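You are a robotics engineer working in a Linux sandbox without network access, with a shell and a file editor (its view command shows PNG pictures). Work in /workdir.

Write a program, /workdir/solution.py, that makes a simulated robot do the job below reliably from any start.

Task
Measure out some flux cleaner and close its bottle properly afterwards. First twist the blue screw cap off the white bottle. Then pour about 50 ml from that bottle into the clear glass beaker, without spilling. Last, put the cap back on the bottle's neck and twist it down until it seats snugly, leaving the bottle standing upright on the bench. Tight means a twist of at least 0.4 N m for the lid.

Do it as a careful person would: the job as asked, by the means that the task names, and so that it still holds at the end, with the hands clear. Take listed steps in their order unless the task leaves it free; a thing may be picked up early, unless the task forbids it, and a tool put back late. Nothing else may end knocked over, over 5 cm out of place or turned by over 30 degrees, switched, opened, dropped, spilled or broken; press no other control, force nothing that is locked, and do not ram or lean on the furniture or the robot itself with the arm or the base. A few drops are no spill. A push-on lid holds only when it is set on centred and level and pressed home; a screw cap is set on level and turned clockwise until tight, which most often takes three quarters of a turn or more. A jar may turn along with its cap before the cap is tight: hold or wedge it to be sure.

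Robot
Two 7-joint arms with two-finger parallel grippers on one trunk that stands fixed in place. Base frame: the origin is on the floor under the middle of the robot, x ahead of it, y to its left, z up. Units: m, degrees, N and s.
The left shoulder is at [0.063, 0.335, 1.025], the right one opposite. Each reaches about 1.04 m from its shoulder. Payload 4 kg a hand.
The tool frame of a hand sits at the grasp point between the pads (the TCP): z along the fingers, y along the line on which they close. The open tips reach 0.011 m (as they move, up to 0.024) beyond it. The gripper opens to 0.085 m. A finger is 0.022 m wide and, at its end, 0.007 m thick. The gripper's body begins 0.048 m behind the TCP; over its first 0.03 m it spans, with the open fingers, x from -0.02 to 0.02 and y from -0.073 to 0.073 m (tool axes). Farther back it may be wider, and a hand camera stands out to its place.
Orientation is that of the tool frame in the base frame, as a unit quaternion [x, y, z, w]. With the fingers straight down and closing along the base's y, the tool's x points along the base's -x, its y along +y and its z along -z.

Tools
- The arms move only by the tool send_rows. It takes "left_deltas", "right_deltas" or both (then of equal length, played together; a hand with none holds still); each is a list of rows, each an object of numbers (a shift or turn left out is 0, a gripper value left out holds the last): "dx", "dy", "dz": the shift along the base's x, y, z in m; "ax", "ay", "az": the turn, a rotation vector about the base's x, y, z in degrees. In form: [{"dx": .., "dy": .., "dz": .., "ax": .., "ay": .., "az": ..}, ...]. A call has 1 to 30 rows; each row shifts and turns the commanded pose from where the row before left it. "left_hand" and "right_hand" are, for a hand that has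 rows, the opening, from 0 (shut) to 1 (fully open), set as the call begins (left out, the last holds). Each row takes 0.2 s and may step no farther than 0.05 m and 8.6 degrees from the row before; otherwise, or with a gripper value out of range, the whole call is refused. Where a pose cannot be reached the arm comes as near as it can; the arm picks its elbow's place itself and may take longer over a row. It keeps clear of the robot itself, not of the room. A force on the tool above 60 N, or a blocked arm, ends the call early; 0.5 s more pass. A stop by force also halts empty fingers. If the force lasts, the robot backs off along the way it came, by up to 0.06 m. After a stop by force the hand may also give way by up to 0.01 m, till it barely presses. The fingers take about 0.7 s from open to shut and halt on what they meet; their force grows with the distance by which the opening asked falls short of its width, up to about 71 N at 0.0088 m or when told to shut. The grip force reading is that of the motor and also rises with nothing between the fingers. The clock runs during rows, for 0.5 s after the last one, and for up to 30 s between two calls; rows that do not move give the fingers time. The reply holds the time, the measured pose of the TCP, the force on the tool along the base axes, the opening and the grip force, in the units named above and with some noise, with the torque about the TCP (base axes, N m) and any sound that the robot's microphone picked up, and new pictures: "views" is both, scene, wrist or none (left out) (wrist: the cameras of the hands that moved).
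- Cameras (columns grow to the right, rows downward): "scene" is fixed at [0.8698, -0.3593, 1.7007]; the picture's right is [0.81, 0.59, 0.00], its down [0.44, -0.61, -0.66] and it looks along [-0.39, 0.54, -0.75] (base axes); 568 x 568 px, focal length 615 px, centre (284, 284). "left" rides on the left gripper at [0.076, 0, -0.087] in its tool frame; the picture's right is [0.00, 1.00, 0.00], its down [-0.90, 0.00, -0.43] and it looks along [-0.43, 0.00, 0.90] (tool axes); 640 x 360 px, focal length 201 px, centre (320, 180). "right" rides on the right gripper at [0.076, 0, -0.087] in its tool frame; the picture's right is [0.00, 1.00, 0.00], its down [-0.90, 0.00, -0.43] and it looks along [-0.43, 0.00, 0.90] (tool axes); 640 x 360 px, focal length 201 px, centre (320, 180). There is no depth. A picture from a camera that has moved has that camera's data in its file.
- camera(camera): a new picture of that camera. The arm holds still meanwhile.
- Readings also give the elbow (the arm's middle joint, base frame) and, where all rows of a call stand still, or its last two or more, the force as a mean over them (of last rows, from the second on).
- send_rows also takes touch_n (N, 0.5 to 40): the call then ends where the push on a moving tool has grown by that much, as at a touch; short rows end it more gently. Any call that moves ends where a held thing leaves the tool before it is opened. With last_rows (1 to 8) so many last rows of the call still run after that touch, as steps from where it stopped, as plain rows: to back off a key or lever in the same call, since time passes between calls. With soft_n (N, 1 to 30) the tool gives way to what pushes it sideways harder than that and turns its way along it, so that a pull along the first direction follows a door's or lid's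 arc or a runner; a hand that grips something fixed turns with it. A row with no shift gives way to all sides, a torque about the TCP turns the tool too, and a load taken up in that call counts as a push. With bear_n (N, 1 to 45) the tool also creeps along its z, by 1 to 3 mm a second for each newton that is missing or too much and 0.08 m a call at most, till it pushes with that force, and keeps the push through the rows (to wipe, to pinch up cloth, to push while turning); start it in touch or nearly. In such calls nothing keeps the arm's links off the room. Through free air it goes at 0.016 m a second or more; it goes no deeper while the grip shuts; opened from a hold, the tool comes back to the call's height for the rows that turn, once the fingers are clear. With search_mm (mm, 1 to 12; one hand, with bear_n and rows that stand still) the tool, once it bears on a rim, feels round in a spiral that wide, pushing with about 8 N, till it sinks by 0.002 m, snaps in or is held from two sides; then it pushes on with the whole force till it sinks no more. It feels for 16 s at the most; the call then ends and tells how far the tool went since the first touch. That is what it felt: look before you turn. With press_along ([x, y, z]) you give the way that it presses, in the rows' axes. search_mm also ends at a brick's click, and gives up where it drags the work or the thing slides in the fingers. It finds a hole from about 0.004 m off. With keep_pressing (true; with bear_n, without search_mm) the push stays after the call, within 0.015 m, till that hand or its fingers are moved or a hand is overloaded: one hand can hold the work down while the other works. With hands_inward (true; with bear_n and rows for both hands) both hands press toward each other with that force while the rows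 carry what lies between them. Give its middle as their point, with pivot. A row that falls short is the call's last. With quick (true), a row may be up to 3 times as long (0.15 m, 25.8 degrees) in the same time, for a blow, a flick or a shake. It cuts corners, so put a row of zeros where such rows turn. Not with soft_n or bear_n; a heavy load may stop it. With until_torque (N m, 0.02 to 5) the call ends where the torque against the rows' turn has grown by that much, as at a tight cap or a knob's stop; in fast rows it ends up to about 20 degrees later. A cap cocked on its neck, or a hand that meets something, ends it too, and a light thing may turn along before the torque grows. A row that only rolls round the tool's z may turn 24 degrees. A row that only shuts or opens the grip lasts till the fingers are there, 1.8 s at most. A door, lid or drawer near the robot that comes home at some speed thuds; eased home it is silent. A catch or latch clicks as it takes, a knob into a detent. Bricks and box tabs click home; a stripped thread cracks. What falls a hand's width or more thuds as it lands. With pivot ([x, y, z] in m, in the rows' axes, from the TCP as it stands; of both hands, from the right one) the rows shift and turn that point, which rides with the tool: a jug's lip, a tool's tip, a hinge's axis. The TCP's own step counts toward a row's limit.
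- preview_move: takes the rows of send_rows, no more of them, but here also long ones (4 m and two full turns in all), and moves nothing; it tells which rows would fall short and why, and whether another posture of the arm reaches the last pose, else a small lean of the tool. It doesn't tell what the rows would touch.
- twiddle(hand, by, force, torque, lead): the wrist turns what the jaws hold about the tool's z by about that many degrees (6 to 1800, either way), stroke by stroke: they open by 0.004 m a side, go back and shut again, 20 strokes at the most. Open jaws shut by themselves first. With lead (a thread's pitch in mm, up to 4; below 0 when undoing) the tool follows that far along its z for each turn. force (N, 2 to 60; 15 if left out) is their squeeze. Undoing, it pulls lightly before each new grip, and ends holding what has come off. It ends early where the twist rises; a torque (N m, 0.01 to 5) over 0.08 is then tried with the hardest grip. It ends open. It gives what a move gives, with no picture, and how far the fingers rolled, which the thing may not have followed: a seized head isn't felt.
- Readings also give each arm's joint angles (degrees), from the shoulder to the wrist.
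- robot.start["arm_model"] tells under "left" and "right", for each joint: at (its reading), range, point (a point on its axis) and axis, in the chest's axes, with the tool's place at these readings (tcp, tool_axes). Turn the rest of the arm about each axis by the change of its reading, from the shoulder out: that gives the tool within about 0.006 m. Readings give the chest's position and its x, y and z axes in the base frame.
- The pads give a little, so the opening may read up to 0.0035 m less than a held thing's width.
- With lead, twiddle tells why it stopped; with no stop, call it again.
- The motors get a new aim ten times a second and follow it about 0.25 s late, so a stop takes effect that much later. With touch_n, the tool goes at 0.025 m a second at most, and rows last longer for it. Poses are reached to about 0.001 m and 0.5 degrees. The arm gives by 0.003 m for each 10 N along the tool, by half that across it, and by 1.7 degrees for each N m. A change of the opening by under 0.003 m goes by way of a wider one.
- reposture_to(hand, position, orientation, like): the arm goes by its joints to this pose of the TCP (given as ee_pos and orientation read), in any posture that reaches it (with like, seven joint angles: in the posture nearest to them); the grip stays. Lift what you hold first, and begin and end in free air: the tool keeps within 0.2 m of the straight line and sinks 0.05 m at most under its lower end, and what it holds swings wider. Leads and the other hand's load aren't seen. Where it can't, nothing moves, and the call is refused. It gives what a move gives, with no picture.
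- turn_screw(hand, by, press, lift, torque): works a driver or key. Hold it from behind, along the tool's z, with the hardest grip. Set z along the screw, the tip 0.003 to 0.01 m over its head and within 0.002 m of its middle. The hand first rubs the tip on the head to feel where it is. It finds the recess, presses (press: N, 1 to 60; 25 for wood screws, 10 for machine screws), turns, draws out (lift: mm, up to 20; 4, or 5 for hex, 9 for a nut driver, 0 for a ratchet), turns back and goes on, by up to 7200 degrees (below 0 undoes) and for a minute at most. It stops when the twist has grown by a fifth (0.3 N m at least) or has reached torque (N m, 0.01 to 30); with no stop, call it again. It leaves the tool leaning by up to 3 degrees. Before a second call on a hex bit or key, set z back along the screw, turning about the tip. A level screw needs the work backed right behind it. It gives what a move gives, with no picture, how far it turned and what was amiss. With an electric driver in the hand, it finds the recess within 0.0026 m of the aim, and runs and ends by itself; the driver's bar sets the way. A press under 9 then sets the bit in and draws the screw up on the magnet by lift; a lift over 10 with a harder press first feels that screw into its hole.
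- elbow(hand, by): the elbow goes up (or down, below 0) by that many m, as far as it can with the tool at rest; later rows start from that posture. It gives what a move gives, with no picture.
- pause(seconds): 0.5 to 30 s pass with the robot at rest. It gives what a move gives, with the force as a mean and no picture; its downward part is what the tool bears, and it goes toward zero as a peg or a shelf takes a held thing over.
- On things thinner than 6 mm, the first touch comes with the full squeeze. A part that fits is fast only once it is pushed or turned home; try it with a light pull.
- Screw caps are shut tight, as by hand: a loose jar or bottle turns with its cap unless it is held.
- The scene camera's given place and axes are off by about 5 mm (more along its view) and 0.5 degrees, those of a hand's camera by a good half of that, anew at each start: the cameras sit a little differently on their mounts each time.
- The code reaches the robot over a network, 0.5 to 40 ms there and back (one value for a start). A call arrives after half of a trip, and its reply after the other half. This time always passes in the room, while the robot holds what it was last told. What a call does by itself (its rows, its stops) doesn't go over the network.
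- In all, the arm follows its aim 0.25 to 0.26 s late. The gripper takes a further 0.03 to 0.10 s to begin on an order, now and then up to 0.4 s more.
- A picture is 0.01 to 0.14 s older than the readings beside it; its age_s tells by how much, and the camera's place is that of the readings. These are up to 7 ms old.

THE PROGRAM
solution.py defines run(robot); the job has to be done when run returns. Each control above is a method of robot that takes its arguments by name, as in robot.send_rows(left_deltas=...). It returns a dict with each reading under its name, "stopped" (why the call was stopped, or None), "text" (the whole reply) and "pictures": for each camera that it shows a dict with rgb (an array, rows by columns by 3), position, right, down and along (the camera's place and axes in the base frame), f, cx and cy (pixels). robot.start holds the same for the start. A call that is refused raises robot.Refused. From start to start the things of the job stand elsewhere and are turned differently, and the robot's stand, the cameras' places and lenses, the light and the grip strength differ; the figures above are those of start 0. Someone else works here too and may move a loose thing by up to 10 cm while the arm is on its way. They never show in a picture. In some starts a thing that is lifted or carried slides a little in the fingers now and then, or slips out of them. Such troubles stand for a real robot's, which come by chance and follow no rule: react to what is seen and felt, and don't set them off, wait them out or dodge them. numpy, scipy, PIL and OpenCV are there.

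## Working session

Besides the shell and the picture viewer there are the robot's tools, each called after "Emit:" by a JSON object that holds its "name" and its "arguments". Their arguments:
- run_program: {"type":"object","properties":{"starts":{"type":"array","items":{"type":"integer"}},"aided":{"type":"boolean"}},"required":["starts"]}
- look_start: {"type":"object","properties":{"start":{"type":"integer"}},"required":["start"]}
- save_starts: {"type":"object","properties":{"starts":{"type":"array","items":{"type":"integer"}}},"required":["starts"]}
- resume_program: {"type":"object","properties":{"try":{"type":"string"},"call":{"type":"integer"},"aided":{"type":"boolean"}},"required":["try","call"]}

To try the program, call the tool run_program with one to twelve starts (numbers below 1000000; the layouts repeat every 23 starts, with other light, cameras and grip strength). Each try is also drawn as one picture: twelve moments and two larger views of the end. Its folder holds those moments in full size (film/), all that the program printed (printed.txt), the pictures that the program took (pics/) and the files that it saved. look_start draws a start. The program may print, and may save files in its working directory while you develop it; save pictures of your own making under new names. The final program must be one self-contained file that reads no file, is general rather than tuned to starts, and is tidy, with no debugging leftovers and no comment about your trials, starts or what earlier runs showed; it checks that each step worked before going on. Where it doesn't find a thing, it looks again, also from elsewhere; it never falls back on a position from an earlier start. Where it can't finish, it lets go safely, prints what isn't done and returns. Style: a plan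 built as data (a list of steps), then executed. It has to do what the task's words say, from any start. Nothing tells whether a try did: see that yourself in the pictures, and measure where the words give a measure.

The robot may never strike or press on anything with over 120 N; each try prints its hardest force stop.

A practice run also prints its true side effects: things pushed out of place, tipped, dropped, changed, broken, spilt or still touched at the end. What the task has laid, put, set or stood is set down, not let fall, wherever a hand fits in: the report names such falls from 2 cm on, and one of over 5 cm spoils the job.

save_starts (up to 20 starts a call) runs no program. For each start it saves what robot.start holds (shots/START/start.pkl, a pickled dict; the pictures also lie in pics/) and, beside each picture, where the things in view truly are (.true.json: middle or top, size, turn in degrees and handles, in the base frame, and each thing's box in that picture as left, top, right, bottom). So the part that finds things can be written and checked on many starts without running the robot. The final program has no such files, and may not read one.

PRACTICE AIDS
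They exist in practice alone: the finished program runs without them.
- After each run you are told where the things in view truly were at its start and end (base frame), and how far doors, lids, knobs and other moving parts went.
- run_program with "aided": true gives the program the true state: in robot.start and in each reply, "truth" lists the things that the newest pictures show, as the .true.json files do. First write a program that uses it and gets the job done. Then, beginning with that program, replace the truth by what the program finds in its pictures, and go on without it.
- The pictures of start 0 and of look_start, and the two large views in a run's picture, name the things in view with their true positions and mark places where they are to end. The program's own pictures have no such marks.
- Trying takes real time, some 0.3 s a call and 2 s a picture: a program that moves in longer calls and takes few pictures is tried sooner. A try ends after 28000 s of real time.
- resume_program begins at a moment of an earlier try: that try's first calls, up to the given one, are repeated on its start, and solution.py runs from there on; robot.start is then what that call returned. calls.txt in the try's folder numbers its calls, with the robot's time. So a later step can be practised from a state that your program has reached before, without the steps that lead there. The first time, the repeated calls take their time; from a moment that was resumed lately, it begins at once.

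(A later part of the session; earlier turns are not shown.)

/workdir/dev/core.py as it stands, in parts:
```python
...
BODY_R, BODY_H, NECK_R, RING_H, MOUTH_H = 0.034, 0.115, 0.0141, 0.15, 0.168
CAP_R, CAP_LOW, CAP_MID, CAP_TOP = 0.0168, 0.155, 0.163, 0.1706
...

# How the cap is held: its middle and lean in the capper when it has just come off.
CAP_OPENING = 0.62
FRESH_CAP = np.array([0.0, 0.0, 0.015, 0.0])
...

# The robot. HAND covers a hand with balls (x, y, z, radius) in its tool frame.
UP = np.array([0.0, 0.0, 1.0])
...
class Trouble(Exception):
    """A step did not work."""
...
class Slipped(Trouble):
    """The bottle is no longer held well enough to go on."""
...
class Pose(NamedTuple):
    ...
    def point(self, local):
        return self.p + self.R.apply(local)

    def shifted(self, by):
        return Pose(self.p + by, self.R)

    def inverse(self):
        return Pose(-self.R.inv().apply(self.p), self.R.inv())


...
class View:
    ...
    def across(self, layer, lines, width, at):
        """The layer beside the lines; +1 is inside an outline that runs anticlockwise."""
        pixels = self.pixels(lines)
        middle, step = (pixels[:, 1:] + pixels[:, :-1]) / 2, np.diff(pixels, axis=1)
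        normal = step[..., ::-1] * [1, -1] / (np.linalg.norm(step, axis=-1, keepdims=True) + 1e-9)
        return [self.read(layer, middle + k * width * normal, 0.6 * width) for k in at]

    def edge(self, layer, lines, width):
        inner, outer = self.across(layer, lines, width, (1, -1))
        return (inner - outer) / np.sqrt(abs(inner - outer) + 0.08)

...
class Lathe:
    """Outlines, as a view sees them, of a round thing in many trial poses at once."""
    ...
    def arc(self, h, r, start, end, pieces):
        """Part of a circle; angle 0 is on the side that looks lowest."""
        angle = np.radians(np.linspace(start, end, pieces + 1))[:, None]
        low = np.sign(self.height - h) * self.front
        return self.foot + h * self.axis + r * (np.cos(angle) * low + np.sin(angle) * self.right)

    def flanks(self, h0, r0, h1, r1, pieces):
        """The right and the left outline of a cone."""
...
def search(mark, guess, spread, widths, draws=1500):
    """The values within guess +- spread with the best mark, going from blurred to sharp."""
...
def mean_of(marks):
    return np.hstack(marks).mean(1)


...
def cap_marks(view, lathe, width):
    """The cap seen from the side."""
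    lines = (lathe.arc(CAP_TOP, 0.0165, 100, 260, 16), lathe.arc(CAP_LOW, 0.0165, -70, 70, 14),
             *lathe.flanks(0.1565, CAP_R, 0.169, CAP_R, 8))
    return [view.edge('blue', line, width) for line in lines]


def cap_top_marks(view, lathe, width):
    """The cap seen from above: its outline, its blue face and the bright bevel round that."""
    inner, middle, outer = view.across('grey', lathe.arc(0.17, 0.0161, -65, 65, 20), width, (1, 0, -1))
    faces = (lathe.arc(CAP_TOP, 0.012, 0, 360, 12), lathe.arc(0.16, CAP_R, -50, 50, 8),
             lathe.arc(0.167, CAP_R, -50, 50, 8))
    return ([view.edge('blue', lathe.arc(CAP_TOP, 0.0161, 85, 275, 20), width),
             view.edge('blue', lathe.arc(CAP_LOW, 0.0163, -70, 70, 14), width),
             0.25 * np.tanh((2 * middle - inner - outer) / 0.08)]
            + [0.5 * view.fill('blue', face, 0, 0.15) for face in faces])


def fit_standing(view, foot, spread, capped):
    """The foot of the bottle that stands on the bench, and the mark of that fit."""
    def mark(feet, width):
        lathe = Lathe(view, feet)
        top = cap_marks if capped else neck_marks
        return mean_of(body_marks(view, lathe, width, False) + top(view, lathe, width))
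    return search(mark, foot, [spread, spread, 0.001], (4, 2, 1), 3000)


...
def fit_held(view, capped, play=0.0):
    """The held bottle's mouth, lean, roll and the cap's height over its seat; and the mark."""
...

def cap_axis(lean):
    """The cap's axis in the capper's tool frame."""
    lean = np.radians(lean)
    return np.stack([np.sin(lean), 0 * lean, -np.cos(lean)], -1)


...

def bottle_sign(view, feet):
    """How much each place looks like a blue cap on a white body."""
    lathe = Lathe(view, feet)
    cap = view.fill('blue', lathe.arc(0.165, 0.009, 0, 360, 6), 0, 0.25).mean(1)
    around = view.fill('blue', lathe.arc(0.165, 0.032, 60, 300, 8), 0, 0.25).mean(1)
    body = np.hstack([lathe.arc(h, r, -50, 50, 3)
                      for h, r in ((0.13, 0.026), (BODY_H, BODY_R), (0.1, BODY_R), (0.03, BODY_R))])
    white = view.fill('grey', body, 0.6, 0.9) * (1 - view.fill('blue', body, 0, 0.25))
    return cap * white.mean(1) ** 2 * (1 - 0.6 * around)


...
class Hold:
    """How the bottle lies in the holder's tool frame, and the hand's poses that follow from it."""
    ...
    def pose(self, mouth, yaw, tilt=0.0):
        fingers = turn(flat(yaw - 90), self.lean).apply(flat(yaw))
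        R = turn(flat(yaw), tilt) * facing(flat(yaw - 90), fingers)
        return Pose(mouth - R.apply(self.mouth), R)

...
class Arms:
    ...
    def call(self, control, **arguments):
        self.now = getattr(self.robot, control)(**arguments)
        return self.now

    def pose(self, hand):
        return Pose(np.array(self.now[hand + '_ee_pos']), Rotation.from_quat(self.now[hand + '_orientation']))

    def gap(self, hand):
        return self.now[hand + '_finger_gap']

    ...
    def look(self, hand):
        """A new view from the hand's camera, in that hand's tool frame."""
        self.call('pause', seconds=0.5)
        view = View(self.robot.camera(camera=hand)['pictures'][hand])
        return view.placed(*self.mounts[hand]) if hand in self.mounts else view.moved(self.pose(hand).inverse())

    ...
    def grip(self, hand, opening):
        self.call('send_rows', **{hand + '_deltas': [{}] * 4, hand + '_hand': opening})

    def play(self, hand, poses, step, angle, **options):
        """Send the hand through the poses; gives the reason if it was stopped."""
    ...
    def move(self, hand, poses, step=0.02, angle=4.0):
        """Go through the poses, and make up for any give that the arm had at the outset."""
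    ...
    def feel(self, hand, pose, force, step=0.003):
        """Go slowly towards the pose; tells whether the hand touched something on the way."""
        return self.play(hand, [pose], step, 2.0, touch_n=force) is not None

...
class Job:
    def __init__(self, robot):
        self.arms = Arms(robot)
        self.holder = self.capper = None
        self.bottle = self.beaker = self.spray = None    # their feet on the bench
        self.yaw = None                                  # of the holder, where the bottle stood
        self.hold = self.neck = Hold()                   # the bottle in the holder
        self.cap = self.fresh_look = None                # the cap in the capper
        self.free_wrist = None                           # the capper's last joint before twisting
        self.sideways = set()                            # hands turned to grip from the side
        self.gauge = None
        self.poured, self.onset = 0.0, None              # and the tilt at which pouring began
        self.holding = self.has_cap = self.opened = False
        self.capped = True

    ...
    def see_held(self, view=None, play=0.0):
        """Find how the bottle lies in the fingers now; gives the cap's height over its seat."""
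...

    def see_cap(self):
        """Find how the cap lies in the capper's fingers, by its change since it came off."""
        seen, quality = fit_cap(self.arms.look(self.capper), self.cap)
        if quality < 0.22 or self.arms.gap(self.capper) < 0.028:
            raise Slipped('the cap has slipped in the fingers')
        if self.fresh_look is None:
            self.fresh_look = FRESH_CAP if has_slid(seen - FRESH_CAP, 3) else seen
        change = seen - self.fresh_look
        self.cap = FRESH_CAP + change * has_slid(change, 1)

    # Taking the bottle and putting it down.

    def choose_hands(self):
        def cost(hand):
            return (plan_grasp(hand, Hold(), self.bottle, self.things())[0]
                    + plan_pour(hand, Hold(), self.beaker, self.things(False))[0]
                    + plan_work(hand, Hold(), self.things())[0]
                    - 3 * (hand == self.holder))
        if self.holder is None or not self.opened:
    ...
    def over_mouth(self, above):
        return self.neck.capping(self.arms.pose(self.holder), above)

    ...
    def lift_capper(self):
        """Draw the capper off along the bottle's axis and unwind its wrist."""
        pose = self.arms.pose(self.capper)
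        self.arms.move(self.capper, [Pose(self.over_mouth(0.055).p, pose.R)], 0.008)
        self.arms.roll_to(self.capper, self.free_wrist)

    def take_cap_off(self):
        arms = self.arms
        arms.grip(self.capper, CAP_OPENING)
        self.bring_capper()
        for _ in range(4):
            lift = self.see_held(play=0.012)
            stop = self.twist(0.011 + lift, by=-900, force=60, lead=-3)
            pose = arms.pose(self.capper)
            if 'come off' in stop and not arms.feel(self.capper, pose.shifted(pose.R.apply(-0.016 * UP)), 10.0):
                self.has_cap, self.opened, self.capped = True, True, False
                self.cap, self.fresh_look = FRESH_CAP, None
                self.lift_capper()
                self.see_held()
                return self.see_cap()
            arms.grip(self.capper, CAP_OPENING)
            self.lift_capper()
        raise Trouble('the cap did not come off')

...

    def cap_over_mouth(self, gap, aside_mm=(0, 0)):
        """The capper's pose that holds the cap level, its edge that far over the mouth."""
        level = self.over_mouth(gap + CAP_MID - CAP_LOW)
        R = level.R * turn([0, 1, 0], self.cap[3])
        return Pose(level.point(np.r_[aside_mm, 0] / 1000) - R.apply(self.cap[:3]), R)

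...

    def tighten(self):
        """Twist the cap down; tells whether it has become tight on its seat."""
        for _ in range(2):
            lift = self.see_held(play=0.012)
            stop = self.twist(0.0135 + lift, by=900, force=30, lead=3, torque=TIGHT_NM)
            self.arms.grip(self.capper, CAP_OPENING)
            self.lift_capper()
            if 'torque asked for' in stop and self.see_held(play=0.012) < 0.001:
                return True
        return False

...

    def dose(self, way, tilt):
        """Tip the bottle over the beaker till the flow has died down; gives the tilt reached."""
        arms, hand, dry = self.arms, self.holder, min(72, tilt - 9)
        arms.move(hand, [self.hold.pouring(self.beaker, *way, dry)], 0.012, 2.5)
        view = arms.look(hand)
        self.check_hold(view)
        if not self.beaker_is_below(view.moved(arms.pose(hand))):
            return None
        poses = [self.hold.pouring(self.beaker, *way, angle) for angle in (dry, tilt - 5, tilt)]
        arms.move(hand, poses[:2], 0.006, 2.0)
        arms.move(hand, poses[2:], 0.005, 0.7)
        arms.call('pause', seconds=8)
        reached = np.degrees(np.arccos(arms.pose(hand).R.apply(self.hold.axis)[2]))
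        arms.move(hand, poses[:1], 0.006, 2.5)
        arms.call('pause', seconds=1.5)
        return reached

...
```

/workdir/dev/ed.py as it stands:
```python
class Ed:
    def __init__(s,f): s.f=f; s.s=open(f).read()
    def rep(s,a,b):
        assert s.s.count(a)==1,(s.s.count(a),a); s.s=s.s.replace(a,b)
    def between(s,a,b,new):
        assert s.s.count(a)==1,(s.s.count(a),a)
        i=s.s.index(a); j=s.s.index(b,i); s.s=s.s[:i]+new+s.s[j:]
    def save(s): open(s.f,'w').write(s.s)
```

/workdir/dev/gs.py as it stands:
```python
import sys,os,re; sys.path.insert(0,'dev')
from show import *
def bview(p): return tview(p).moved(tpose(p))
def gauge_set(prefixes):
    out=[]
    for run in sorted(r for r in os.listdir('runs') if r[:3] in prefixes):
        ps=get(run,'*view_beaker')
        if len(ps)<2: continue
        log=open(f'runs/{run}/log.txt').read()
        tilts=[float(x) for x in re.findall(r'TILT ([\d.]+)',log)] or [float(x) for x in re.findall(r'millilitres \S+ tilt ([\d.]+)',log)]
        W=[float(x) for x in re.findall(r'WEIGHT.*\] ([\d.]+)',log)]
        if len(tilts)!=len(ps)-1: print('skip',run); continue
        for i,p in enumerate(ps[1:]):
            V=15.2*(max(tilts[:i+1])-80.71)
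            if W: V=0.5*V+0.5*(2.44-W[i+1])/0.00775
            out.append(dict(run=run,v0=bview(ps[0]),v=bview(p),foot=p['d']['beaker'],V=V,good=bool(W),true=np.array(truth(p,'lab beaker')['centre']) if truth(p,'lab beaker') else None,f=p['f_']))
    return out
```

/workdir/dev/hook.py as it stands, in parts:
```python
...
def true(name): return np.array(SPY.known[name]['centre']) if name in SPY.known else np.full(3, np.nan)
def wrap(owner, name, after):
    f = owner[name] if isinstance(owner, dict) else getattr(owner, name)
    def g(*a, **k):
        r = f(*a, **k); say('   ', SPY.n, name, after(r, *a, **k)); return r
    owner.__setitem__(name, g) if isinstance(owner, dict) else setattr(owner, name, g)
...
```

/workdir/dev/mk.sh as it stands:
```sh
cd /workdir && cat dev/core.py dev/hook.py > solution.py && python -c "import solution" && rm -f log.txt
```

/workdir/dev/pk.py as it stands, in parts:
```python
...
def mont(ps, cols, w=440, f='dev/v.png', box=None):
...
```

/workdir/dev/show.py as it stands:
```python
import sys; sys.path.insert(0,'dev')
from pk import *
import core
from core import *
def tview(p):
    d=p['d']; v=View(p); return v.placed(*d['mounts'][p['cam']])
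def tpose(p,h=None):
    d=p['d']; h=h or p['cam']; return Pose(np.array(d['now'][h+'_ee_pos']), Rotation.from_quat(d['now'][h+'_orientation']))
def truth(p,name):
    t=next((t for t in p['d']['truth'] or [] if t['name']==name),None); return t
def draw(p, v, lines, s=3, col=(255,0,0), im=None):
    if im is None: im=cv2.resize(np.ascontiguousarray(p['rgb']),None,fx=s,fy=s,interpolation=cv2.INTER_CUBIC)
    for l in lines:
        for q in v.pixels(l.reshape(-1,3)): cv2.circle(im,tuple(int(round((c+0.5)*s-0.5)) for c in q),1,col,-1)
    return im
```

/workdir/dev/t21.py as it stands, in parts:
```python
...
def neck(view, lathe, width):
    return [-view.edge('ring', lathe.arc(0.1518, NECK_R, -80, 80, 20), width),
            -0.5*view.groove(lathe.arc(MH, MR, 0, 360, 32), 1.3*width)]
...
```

Emit:
{"name": "run_program", "arguments": {"starts": [10,11,12,13], "aided": true}}

```text
start 10: the program ran to its end; ended at 358 s after 142 calls; force stops 0; side effects: none; picture: runs/015_start10/film.png
truly, at the start (base frame, m): flux cleaner bottle middle [0.837, -0.059, 0.984], turned 87.0 degrees; lab beaker middle [0.873, 0.041, 0.947], turned -87.0 degrees
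truly, at the end (base frame, m): flux cleaner bottle middle [0.836, -0.058, 0.984], turned 75.0 degrees; lab beaker middle [0.873, 0.041, 0.947], turned -87.0 degrees; lid middle [0.836, -0.058, 1.063], turned 169.0 degrees; steel parts dish middle [0.682, -0.27, 0.921], turned -90.0 degrees; flux cleaner spray bottle trigger middle [0.982, 0.141, 1.08], turned to -0.0 degrees (shut 0.0, open 20.0); flux cleaner spray bottle middle [0.982, 0.11, 1.012], turned -90.0 degrees; lot card middle [0.71, 0.43, 0.9], turned -88.0 degrees
truly, parts that move: flux cleaner spray bottle trigger turns from 0 (shut) to 20 (open) degrees: -0 at the start, -0 to -0 on the way, -0 at the end; right side bench drawer slides from 0 (shut) to 415 (open) mm: 0 at the start, 0 to 0 on the way, 0 at the end; parts scale tare button slides from 0 (shut) to 2 (open) mm: -0 at the start, -0 to -0 on the way, -0 at the end
Done: about 49 ml poured, cap tight, bottle standing.

start 11: the program ran to its end; ended at 353 s after 149 calls; force stops 0; side effects: none; picture: runs/015_start11/film.png
truly, at the start (base frame, m): flux cleaner bottle middle [0.852, -0.071, 0.984], turned -42.0 degrees; lab beaker middle [0.804, -0.281, 0.947], turned 106.0 degrees
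truly, at the end (base frame, m): flux cleaner bottle middle [0.851, -0.072, 0.984], turned -26.0 degrees; lab beaker middle [0.804, -0.281, 0.947], turned 106.0 degrees; lid middle [0.851, -0.072, 1.064], turned 58.0 degrees; steel parts dish middle [0.674, -0.22, 0.921], turned -90.0 degrees; flux cleaner spray bottle middle [0.974, 0.16, 1.012], turned -90.0 degrees; flux cleaner spray bottle trigger middle [0.974, 0.191, 1.08], turned to -0.0 degrees (shut 0.0, open 20.0); marker pen middle [0.72, -0.45, 0.909], turned -70.0 degrees; lot card middle [0.71, 0.32, 0.9], turned -93.0 degrees
truly, parts that move: flux cleaner spray bottle trigger turns from 0 (shut) to 20 (open) degrees: -0 at the start, -0 to -0 on the way, -0 at the end; right side bench drawer slides from 0 (shut) to 415 (open) mm: 0 at the start, 0 to 0 on the way, 0 at the end; parts scale tare button slides from 0 (shut) to 2 (open) mm: -0 at the start, -0 to -0 on the way, -0 at the end; desk fan vanes turns from 0 (shut) to 180 (open) degrees: 0 at the start, 0 to 0 on the way, 0 at the end
Done: about 47 ml poured, cap tight, bottle standing.

start 12: the program ran to its end; ended at 354 s after 162 calls; force stops 0; side effects: none; picture: runs/015_start12/film.png
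truly, at the start (base frame, m): flux cleaner bottle middle [0.701, 0.189, 0.984], turned 29.0 degrees; lab beaker middle [0.843, 0.031, 0.947], turned -68.0 degrees; lid middle [0.701, 0.189, 1.063], turned 29.0 degrees
truly, at the end (base frame, m): flux cleaner bottle middle [0.701, 0.188, 0.984], turned 25.0 degrees; lab beaker middle [0.843, 0.031, 0.947], turned -68.0 degrees; lid middle [0.701, 0.188, 1.063], turned 128.0 degrees; lot card middle [0.76, 0.32, 0.9], turned -93.0 degrees; steel parts dish middle [0.81, -0.138, 0.921], turned -90.0 degrees; lot card middle [0.76, 0.48, 0.9], turned -88.0 degrees; ink pad middle [0.99, 0.35, 0.908], turned -90.0 degrees
truly, parts that move: left side bench drawer slides from 0 (shut) to 415 (open) mm: 0 at the start, 0 to 0 on the way, 0 at the end; flux cleaner spray bottle trigger turns from 0 (shut) to 20 (open) degrees: -0 at the start, -0 to -0 on the way, -0 at the end; parts scale tare button slides from 0 (shut) to 2 (open) mm: -0 at the start, -0 to -0 on the way, -0 at the end
Done: about 53 ml poured, cap tight, bottle standing.

start 13: the program ran to its end; ended at 344 s after 141 calls; force stops 0; side effects: none; picture: runs/015_start13/film.png
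truly, at the start (base frame, m): flux cleaner bottle middle [0.781, 0.057, 0.984], turned -114.0 degrees; lab beaker middle [0.951, -0.126, 0.947], turned 151.0 degrees
truly, at the end (base frame, m): flux cleaner bottle middle [0.781, 0.057, 0.984], turned -108.0 degrees; lab beaker middle [0.951, -0.126, 0.947], turned 151.0 degrees; lid middle [0.781, 0.057, 1.063], turned -16.0 degrees; steel parts dish middle [0.81, -0.081, 0.921], turned -90.0 degrees; lot card middle [0.76, 0.37, 0.9], turned -93.0 degrees
truly, parts that move: flux cleaner spray bottle trigger turns from 0 (shut) to 20 (open) degrees: -0 at the start, -0 to -0 on the way, -0 at the end; left side bench drawer slides from 0 (shut) to 415 (open) mm: 0 at the start, 0 to 0 on the way, 0 at the end
Done: about 48 ml poured, cap tight, bottle standing.
```

```bash
cd /workdir; for r in runs/015*; do echo == $r; grep -E "milli|TILT|poured|TROUBLE|IN HAND|MOVED|twiddle|heard|raise_elbow|carry \[|elbow" $r/log.txt | cut -c1-170; done
```

```text
== runs/015_start10
26 34.9 take_bottle send_rows  flux IN HAND [-4.3  0.7 -0.1] tilt 0;  
    31 raise_elbow [-5.5, 53.1, -14.9, 59.4, -78.9, 50.2, 107.2]
33 47.8 present/carry send_rows  flux IN HAND [-5.4 -0.2 -2.7] tilt 1;  
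    33 carry [27.5, 50.6, -21.6, 66.6, -116.4, 16.0, 138.1]
48 84.8 take_cap_off/twist twiddle  lid IN HAND [-1.7 -0.1 17.2] tilt 22; it has come off its thread and is still held ['fingers rolled: -301.0', 'strokes: 3']
    58 raise_elbow [33.4, 49.2, -10.7, 64.1, -105.9, 17.5, 120.1]
    60 carry [68.7, 54.0, 65.3, 82.9, -150.1, 4.8, 101.3]
65 118.5 go_to_beaker/view_beaker send_rows  flux IN HAND [-10.9   0.4  -4.1] tilt 60;  
74 165.5 pour/dose pause  flux IN HAND [-15.    0.1  -8.3] tilt 83; force [0.02, 0.01, -2.36]  
    76 dose TILT 82.76167384722598 asked 82.67 true ml 31.2
    79 millilitres 28.96231863613957 model 31.3 rim 0.61/0.57 peak 0.49
    79 measure poured 31.3
    88 dose TILT 84.26461174553876 asked 83.99 true ml 54.0
    92 millilitres 45.16823542656682 model 54.2 rim 0.68/0.57 peak 0.48
    93 measure poured 49.2
94 232.3 present/carry send_rows  flux IN HAND [-17.7   0.5  -9. ] tilt 0;  
    95 raise_elbow [50.5, 43.1, 26.1, 76.9, -82.1, -20.5, 56.0]
    96 carry [19.9, 56.7, -46.0, 60.0, 6.2, 1.5, 32.3]
118 315.6 tighten/twist twiddle  the twist at the wrist rose to the torque asked for ['fingers rolled: 238.0', 'strokes: 5']
    127 raise_elbow [32.2, 49.9, -14.2, 60.9, -95.0, 15.3, 111.5]
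    129 carry [-0.6, 52.1, -6.5, 55.2, -78.9, 52.4, 100.3]
== runs/015_start11
23 35.6 take_bottle send_rows  flux IN HAND [-4.4  0.4  0.3] tilt 0;  
    28 raise_elbow [13.3, 40.5, -7.6, 83.4, -4.5, -21.2, 9.0]
    30 carry [17.6, 56.5, -46.6, 66.2, 29.8, -5.1, 9.4]
40 80.6 take_cap_off/twist twiddle  lid IN HAND [-0.1  0.5 16.4] tilt 22; it has come off its thread and is still held ['fingers rolled: -301.0', 'strokes: 3']
43 90.0 take_cap_off/lift_capper send_rows  lid IN HAND [ 0.2  0.6 12.6] tilt 22;  
    51 raise_elbow [30.3, 49.6, -16.0, 67.3, 59.5, -18.7, -41.7]
52 110.0 go_to_beaker/carry send_rows  flux IN HAND [-5.9 -0.2 -2. ] tilt 2;  
    53 carry [16.2, 24.3, 21.3, 118.3, 13.3, -41.8, -16.7]
55 116.5 pour/go_to_beaker send_rows  flux IN HAND [-8.5 -0.5 -4.1] tilt 60;  
    69 dose TILT 82.96139101330436 asked 82.67 true ml 34.2
    72 millilitres 35.566897485818295 model 34.4 rim 0.43/0.48 peak 0.56
    72 measure poured 34.4
    80 dose TILT 83.69976044972839 asked 83.99 true ml 45.4
    83 millilitres 45.07716861625755 model 45.6 rim 0.43/0.48 peak 0.53
    83 measure poured 45.6
    91 dose TILT 83.81856169616839 asked 83.99 true ml 47.3
    94 millilitres 50.251829352758605 model 47.4 rim 0.44/0.48 peak 0.49
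    94 measure poured 47.4
95 223.0 present/carry send_rows  flux IN HAND [-13.2   0.4  -5.2] tilt 2;  
    95 raise_elbow [12.6, 21.3, 14.7, 113.9, 14.4, -29.1, -16.1]
96 230.2 present/carry send_rows  flux IN HAND [-16.2   0.6  -7.2] tilt 3;  
    97 carry [17.6, 57.9, -52.6, 60.9, 62.0, 6.1, -19.3]
105 241.6 recap/bring_capper send_rows  lid IN HAND [-0.2 -0.1  9.5] tilt 22;  
127 313.9 tighten/twist twiddle  the twist at the wrist rose to the torque asked for ['fingers rolled: 237.0', 'strokes: 6']
    135 raise_elbow [35.2, 49.3, -7.1, 54.9, -60.4, 20.5, 72.4]
    136 carry [2.9, 42.8, -28.0, 73.6, -69.3, -11.9, 84.3]
== runs/015_start12
24 34.9 take_bottle send_rows  flux IN HAND [-4.7 -0.2 -0.9] tilt 0;  
    28 raise_elbow [30.5, 40.3, -13.7, 85.4, -8.7, -23.0, 16.6]
    29 carry [17.4, 56.8, -47.5, 65.7, 23.4, -4.5, 16.2]
40 77.5 take_cap_off/twist twiddle  lid IN HAND [-0.9  0.  16.3] tilt 21; it has come off its thread and is still held ['fingers rolled: -301.0', 'strokes: 3']
43 86.9 take_cap_off/lift_capper send_rows  lid IN HAND [-1.   0.1 11.6] tilt 22;  
44 89.4 take_cap_off/lift_capper send_rows  lid IN HAND [-1.6 -0.2  6.2] tilt 22;  
    51 raise_elbow [29.4, 50.2, -18.2, 66.4, 61.3, -17.2, -41.9]
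    52 carry [31.2, 35.8, 14.6, 94.5, 15.3, -29.0, -20.5]
53 109.3 pour/go_to_beaker send_rows  flux IN HAND [-13.1  -0.6  -2.5] tilt 60;  
60 146.1 pour/dose send_rows  flux IN HAND [-15.    0.3  -4.7] tilt 72;  
    67 dose TILT 82.74517762898716 asked 82.67 true ml 30.9
    70 millilitres 35.2848909323314 model 31.1 rim 0.50/0.54 peak 0.57
    70 measure poured 31.1
    78 dose TILT 84.1571062868941 asked 83.99 true ml 52.4
    81 millilitres 54.494510243715034 model 52.5 rim 0.48/0.54 peak 0.51
    81 measure poured 52.5
    82 raise_elbow [21.8, 33.1, -1.4, 87.8, 8.3, -11.7, -6.6]
84 198.8 present/carry send_rows  flux IN HAND [-16.5   0.1  -6.7] tilt 1;  
    84 carry [20.5, 56.0, -47.2, 57.2, 30.2, 9.5, 8.4]
139 318.2 tighten/twist twiddle  the twist at the wrist rose to the torque asked for ['fingers rolled: 267.0', 'strokes: 6']
    147 raise_elbow [29.9, 51.2, -20.0, 54.8, -47.6, 14.8, 67.9]
    149 carry [26.8, 40.7, -21.5, 76.0, -55.8, -10.0, 66.9]
== runs/015_start13
23 35.3 take_bottle send_rows  flux IN HAND [-5.1  0.1  1.1] tilt 0;  
    28 raise_elbow [19.6, 39.3, -13.6, 87.5, -7.2, -24.2, 14.7]
    30 carry [17.1, 57.2, -48.0, 66.0, 25.7, -5.2, 14.7]
43 81.3 take_cap_off/twist twiddle  lid IN HAND [-0.7 -0.5 16.6] tilt 21; it has come off its thread and is still held ['fingers rolled: -301.0', 'strokes: 3']
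    55 raise_elbow [38.0, 48.2, 0.1, 67.7, 60.8, -25.3, -53.2]
    56 carry [25.7, 41.2, 25.7, 86.8, 23.0, -28.2, -35.9]
    72 dose TILT 82.9099444116599 asked 82.67 true ml 33.4
    76 millilitres 32.764432955633794 model 33.6 rim 0.54/0.55 peak 0.55
    76 measure poured 33.6
    85 dose TILT 83.72705177707674 asked 83.99 true ml 45.9
    89 millilitres 53.33695347015843 model 46.0 rim 0.52/0.55 peak 0.44
    90 measure poured 47.6
    91 raise_elbow [25.8, 41.7, 24.9, 84.6, 22.4, -25.5, -35.2]
    93 carry [36.4, 48.4, -3.1, 67.1, 62.7, -23.9, -53.1]
116 304.2 tighten/twist twiddle  the twist at the wrist rose to the torque asked for ['fingers rolled: 248.0', 'strokes: 4']
    125 raise_elbow [35.3, 48.2, -4.4, 66.4, 69.0, -23.2, -58.1]
    126 carry [41.6, 39.2, 23.3, 87.8, 21.9, -24.8, -33.3]
```

```bash
cd /workdir && for r in runs/015*; do echo == $r; grep -B1 -A1 -E "cap_sunk" $r/log.txt | grep -E "cap_sunk|fit_held" | sed -E 's/mouth \[[^]]*\] //; s/err \[[^]]*\] gap [0-9.]*//' | cut -c1-120; done
```

```text
== runs/015_start10
    110 cap_sunk 8.0 true lid-bottle [ 3.6   0.8  -0.63]
    112 fit_held lean -14.6 roll -0.2 lift 2.9 q 0.32  truelift 2.7
== runs/015_start11
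    116 fit_held lean -24.6 roll 0.0 lift 10.2 q 0.24  truelift 12.9
    114 cap_sunk 1.7 true lid-bottle [11.55  0.3  -4.92]False
    119 cap_sunk 10.0 true lid-bottle [ 3.72  0.19 -1.38]
    121 fit_held lean -21.3 roll -0.0 lift 3.1 q 0.27  truelift 4.0
== runs/015_start12
    103 fit_held lean -28.8 roll 0.5 lift 7.3 q 0.20  truelift 13.1
    101 cap_sunk 2.8 true lid-bottle [10.44 -0.03 -8.2 ]True
    108 fit_held lean -26.3 roll -0.1 lift 9.6 q 0.25  truelift 13.5
    106 cap_sunk 2.8 true lid-bottle [10.75  0.2  -6.94]False
    113 fit_held lean -28.8 roll 0.3 lift 7.6 q 0.22  truelift 12.7
    111 cap_sunk 2.8 true lid-bottle [11.17  1.16 -7.96]True
    118 fit_held lean -25.8 roll -0.7 lift 9.4 q 0.22  truelift 12.9
    116 cap_sunk 2.5 true lid-bottle [11.27 -1.4  -6.98]False
    123 fit_held lean -25.2 roll -0.6 lift 11.1 q 0.22  truelift 12.9
    121 cap_sunk 2.6 true lid-bottle [11.37  0.05 -5.39]False
    128 fit_held lean -22.5 roll 0.6 lift 10.4 q 0.20  truelift 12.7
    126 cap_sunk 2.7 true lid-bottle [10.08 -0.57 -9.  ]False
    131 cap_sunk 11.9 true lid-bottle [ 3.85  0.2  -0.63]
    133 fit_held lean -21.1 roll 0.1 lift 3.1 q 0.26  truelift 3.1
== runs/015_start13
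    108 cap_sunk 8.2 true lid-bottle [ 2.95 -0.39 -0.71]
    110 fit_held lean -11.1 roll -1.2 lift 3.4 q 0.26  truelift 4.0
```

```bash
cd /workdir && ls runs/015_start12 | grep -i cap | head -30; cat > dev/t29.py <<'E'
from gs import *
ps=[p for r in ('015_start11','015_start12','015_start13','015_start10') for p in get(r,'*cap_shows_on_neck')]
print(len(ps))
mont(ps,4,w=380,box=(200,0,440,230))
E
python dev/t29.py
```

```text
p037_take_cap_off-see_held.pkl
p046_take_cap_off-see_held.pkl
p048_take_cap_off-see_cap.pkl
p093_set_cap_on-see_cap.pkl
p096_set_cap_on-see_held.pkl
p098_set_cap_on-see_cap.pkl
p103_set_cap_on-cap_shows_on_neck.pkl
p108_set_cap_on-cap_shows_on_neck.pkl
p113_set_cap_on-cap_shows_on_neck.pkl
p118_set_cap_on-cap_shows_on_neck.pkl
p123_set_cap_on-cap_shows_on_neck.pkl
p128_set_cap_on-cap_shows_on_neck.pkl
p133_set_cap_on-cap_shows_on_neck.pkl
11
```

View /workdir/dev/v.png

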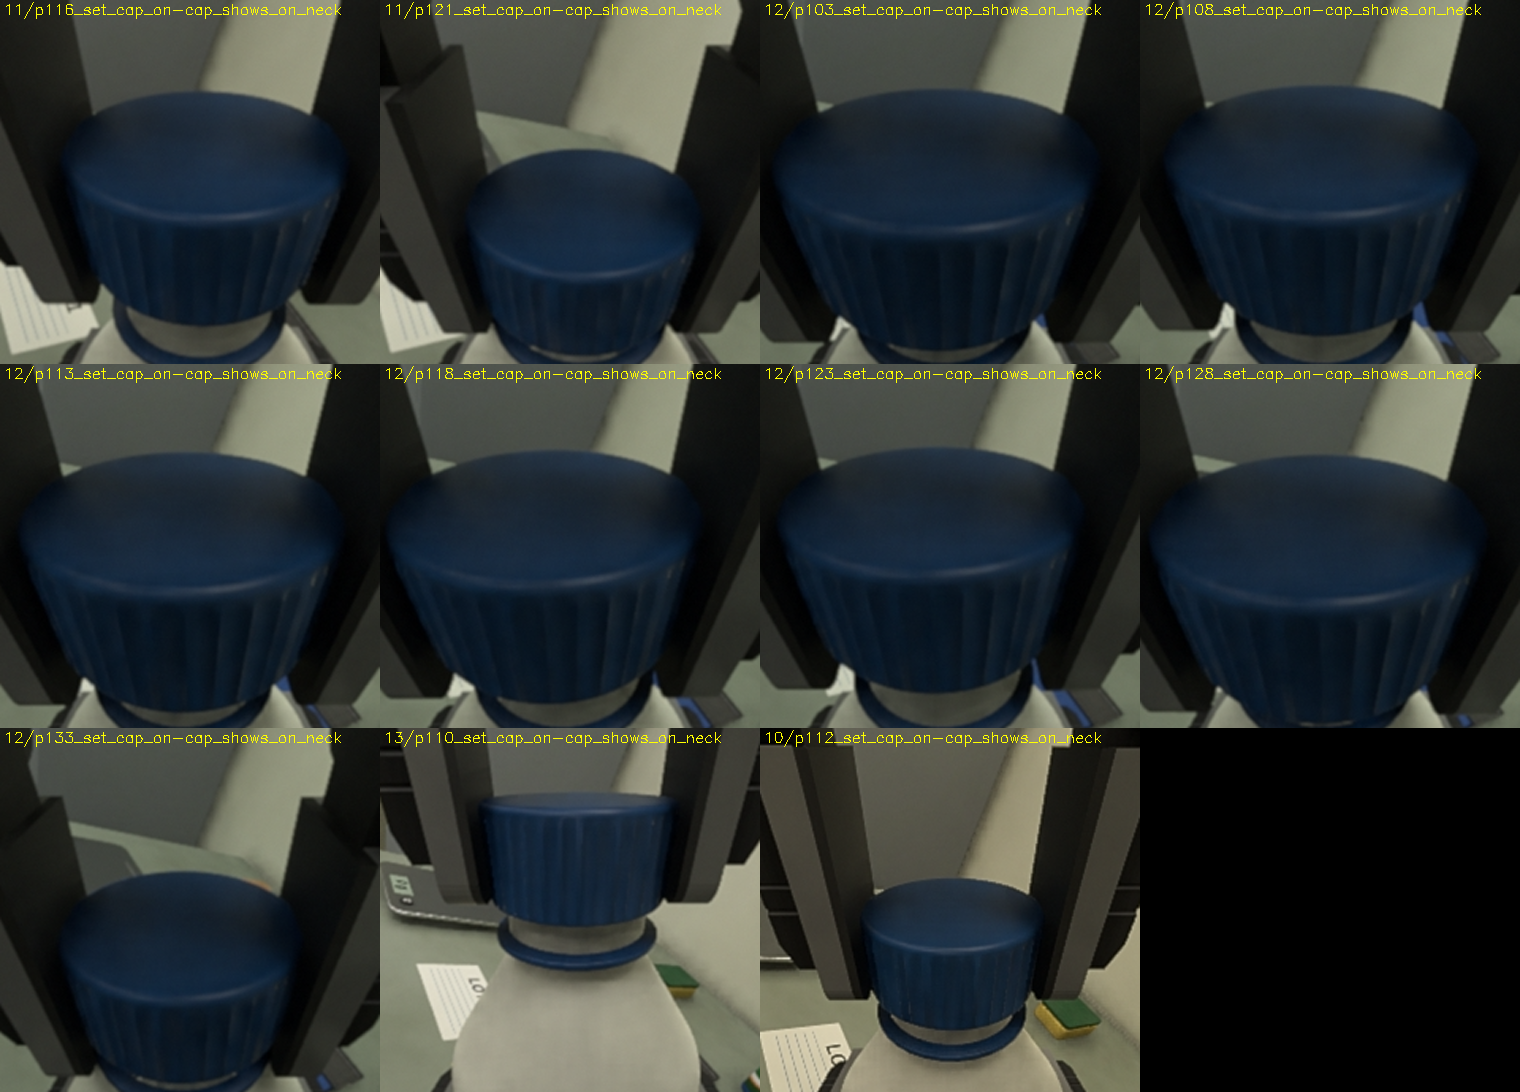

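```bash
cd /workdir && cat > dev/t30.py <<'E'
from gs import *
np.set_printoptions(suppress=True,precision=1,linewidth=200)
def fit_over(view,neck,mk):
    frame=np.array([neck.axis,[0,1,0],np.cross(neck.axis,[0,1,0])])
    def mark(t,w):
        return mean_of(mk(view,Lathe(view,neck.mouth-MOUTH_H*neck.axis+t@frame,neck.axis),w))
    return search(mark,[0.011,0,0],[0.012,0.003,0.008],(4,2,1),2000)
def m2(view,lathe,w):
    i,m,o=view.across('grey',lathe.arc(0.17,0.0161,-50,50,20),w*1.5,(1,0,-1))
    return cap_marks(view,lathe,w)+[0.25*np.tanh((2*m-i-o)/0.08)]
def m3(view,lathe,w):
    lines = (lathe.arc(CAP_TOP, 0.0161, 120, 240, 20), lathe.arc(CAP_LOW, 0.0163, -50, 50, 20))
    return [-view.edge('grey',l,w) for l in lines]+[view.edge('blue',l,w) for l in lathe.flanks(0.1565, CAP_R, 0.169, CAP_R, 8)]
ims=[]
for r in ('015_start11','015_start12','015_start13','015_start10'):
    p0=get(r,'set_cap_on-see_held')[-1]; mouth,lean,_,_,q=fit_held(tview(p0),False); neck=Hold(mouth,lean)
    frame=np.array([neck.axis,[0,1,0],np.cross(neck.axis,[0,1,0])])
    for p in get(r,'*cap_shows_on_neck'):
        v=tview(p); d=tpose(p).R.inv().apply(np.array(truth(p,'lid')['centre'])-truth(p,'flux cleaner bottle')['centre'])
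        t=frame@d*1000-[79,0,0]; row=[]
        for mk in (cap_marks,m2,m3):
            f,q=fit_over(v,neck,mk); row+=[f*1000,round(q,2)]
        print(p['f_'][9:21],'true',t,'|',*row)
        f,q=fit_over(v,neck,m2)
        L=Lathe(v,(neck.mouth-MOUTH_H*neck.axis+f@frame)[None],neck.axis)
        ims.append(draw(p,v,[L.arc(CAP_TOP,0.0165,100,260,16),L.arc(CAP_LOW,0.0165,-70,70,14),*L.flanks(0.1565,CAP_R,0.169,CAP_R,8),L.arc(0.17,0.0161,-50,50,20)],s=2)[:480,400:880])
cv2.imwrite('dev/v.png',np.vstack([np.hstack(ims[0:3]),np.hstack(ims[-3:])])[...,::-1])
E
python dev/t30.py
```

```text
start11/p116 true [12.9 -0.4 -1.1] | [12.3 -0.2 -2.6] 0.22 [12.2 -0.2 -2.7] 0.18 [12.6 -0.2 -3.1] 0.33
start11/p121 true [ 4.   0.1 -0.1] | [ 3.  -0.1 -1. ] 0.21 [ 3.  -0.1 -0.7] 0.17 [ 5.3  0.1 -6.5] 0.29
start12/p103 true [13.  -0.9 -4.5] | [12.6 -0.1 -5.2] 0.22 [12.6 -0.2 -4.9] 0.17 [12.7 -0.  -5.3] 0.32
start12/p108 true [13.4  0.6 -2.7] | [12.5  0.4 -3.2] 0.22 [12.6  0.4 -3.1] 0.17 [12.6  0.3 -3.4] 0.31
start12/p113 true [12.7 -0.1 -4.1] | [12.6  0.5 -4.9] 0.22 [12.7  0.4 -4.7] 0.17 [12.7  0.4 -5. ] 0.32
start12/p118 true [12.8 -1.  -3.4] | [12.5 -1.4 -3.7] 0.22 [12.5 -1.4 -3.6] 0.18 [12.6 -1.3 -3.9] 0.31
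start12/p123 true [12.9 -0.9 -1.7] | [12.5 -0.8 -2.2] 0.22 [12.6 -0.8 -2.2] 0.18 [12.7 -0.6 -2.6] 0.32
start12/p128 true [12.6 -0.4 -4.9] | [12.6 -0.1 -6.1] 0.21 [12.6 -0.1 -6. ] 0.17 [12.8  0.1 -6.4] 0.31
start12/p133 true [ 3.1 -0.6  1.7] | [ 2.9 -0.1  0.3] 0.22 [ 2.8 -0.2  0.8] 0.17 [ 5.   0.3 -5.1] 0.29
start13/p110 true [ 4.  -0.1 -0.2] | [1.3 0.1 3.7] 0.21 [3.2 0.3 0.6] 0.16 [-1.   0.   3.9] 0.19
start10/p112 true [2.7 0.4 0.2] | [ 2.4 -0.1  0.9] 0.21 [ 3.2 -0.   0.4] 0.18 [ 5.1 -0.  -7.2] 0.26
```

View /workdir/dev/v.png

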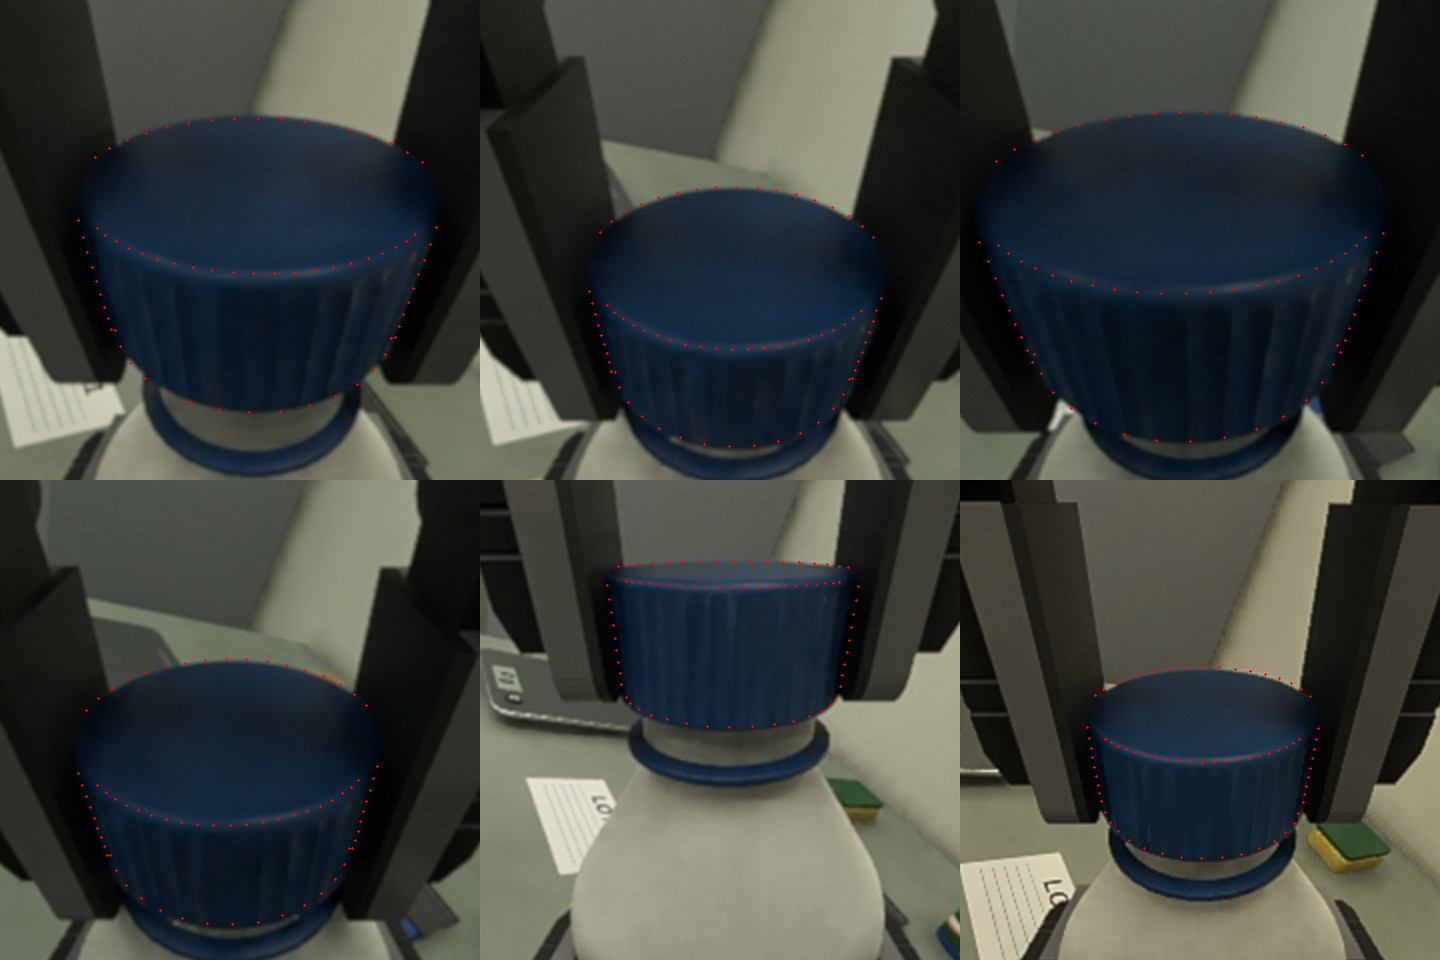

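```bash
cd /workdir && cp dev/core.py dev/core3.py && cat > dev/e2.py <<'E'
import sys; sys.path.insert(0,'dev')
from ed import Ed
e=Ed('dev/core.py')
e.between("# How the cap is held:","# The robot.",'''# How the cap is held, and how far off the middle it is tried on the neck, one try after another.
CAP_OPENING, CAP_DEPTH = 0.62, 0.016
CAP_TRIES_MM = [0, 0, 0, 1, -1, 0, 2, -2, 1, -1, 3, -3, 0, 4, -4, 2, -2]

''')
e.between("def cap_top_marks(","def fit_standing(","")
e.between("def cap_axis(lean):","def bottle_sign(",'''def fit_loose_cap(view, neck):
    """The middle of the cap that is held over the neck, and the mark of that fit."""
    frame = np.array([neck.axis, [0, 1, 0], np.cross(neck.axis, [0, 1, 0])])
    foot = neck.mouth - MOUTH_H * neck.axis

    def mark(shifts, width):
        lathe = Lathe(view, foot + shifts @ frame, neck.axis)
        inner, bevel, outer = view.across('grey', lathe.arc(0.17, 0.0161, -50, 50, 20), 1.5 * width, (1, 0, -1))
        return mean_of(cap_marks(view, lathe, width) + [0.25 * np.tanh((2 * bevel - inner - outer) / 0.08)])
    shift, quality = search(mark, [0.008, 0, 0], [0.008, 0.003, 0.008], (4, 2, 1), 2000)
    return foot + CAP_MID * neck.axis + shift @ frame, quality


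''')
e.rep("        self.cap = self.fresh_look = None                # the cap in the capper","        self.cap = None                                  # the cap's middle in the capper")
e.between("    def see_cap(self):","    # Taking the bottle and",'''    def check_cap(self):
        if self.arms.gap(self.capper) < 0.028:
            raise Slipped('the cap has slipped out of the fingers')

    def see_cap(self):
        """Find the cap that the capper holds to the mouth; gives its height over its seat."""
        arms = self.arms
        middle, quality = fit_loose_cap(arms.look(self.holder), self.neck)
        if quality < 0.07:
            return np.inf
        self.cap = arms.pose(self.capper).inverse().point(arms.pose(self.holder).point(middle))
        return (middle - self.neck.mouth) @ self.neck.axis + MOUTH_H - CAP_MID

''')
e.rep('''                self.cap, self.fresh_look = FRESH_CAP, None
                self.lift_capper()
                self.see_held()
                return self.see_cap()
''','''                self.cap = CAP_DEPTH * UP
                self.lift_capper()
                self.check_cap()
                return self.see_held()
''')
e.between("    def cap_over_mouth(","    def tighten(self):",'''    def cap_over_mouth(self, gap, aside):
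        """The capper's pose that holds the cap level, its edge that far over the mouth."""
        level = self.over_mouth(gap + CAP_MID - CAP_LOW)
        return Pose(level.point([aside, 0, 0] - self.cap), level.R)

    def set_cap_on(self):
        """Lower the cap till it touches; let go if it shows on the neck, else aim anew."""
        arms, hand = self.arms, self.capper
        for aside in np.array(CAP_TRIES_MM) / 1000:
            self.check_cap()
            self.see_held()
            arms.move(hand, [self.cap_over_mouth(0.01, aside)], 0.005)
            arms.feel(hand, self.cap_over_mouth(-0.028, aside), 3.5, 0.0015)
            if self.see_cap() < 0.0102:
                arms.grip(hand, CAP_OPENING)
                self.has_cap, self.capped = False, True
                return
            arms.move(hand, [arms.pose(hand).shifted(arms.pose(hand).R.apply(-0.026 * UP))], 0.006)
        raise Trouble('the cap did not go onto the neck')

''')
e.rep('''        arms.move(hand, poses[2:], 0.005, 0.7)
        arms.call('pause', seconds=8)
        reached = np.degrees(np.arccos(arms.pose(hand).R.apply(self.hold.axis)[2]))
''','''        arms.move(hand, poses[2:3], 0.005, 0.7)
        for _ in range(4):
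            if self.tilt() < tilt - 0.1:
                arms.play(hand, poses[3:], 0.005, 0.2)
        arms.call('pause', seconds=7)
        reached = self.tilt()
''')
e.rep("(dry, tilt - 5, tilt)]","(dry, tilt - 5, tilt - 0.5, tilt)]")
e.rep('''    def dose(self, way, tilt):''','''    def tilt(self):
        return np.degrees(np.arccos(self.arms.pose(self.holder).R.apply(self.hold.axis)[2]))

    def dose(self, way, tilt):''')
e.save()
h=Ed('dev/hook.py')
import re
s=h.s
s=re.sub(r"wrap\(G, 'fit_cap'.*\n","wrap(G, 'fit_loose_cap', lambda r, v, n: f\"seen {np.array([n.axis, [0, 1, 0], np.cross(n.axis, [0, 1, 0])]) @ (r[0] - n.mouth) * 1000 + [5, 0, 0]} q {r[1]:.2f} true {np.array([n.axis, [0, 1, 0], np.cross(n.axis, [0, 1, 0])]) @ SPY.job.arms.pose(SPY.job.holder).R.inv().apply(true('lid') - true('flux cleaner bottle')) * 1000 - [79, 0, 0]} mouth x {n.mouth[0] * 1000:.0f}\")\n",s)
s=re.sub(r"wrap\(Job, 'cap_sunk'.*\nPROBEPICS = True\n","",s)
s=re.sub(r"wrap\(Job, 'see_cap'.*\n","wrap(Job, 'see_cap', lambda r, j: f'{r * 1000:.1f} cap {j.cap * 1000}')\nwrap(Job, 'tilt', lambda r, j: f'{r:.2f}')\nCAP_TRIES_MM = [3, -3] + CAP_TRIES_MM\n",s)
h.s=s; h.save()
E
python dev/e2.py && sh dev/mk.sh; wc -l dev/core.py
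```

```text
1106 dev/core.py
```

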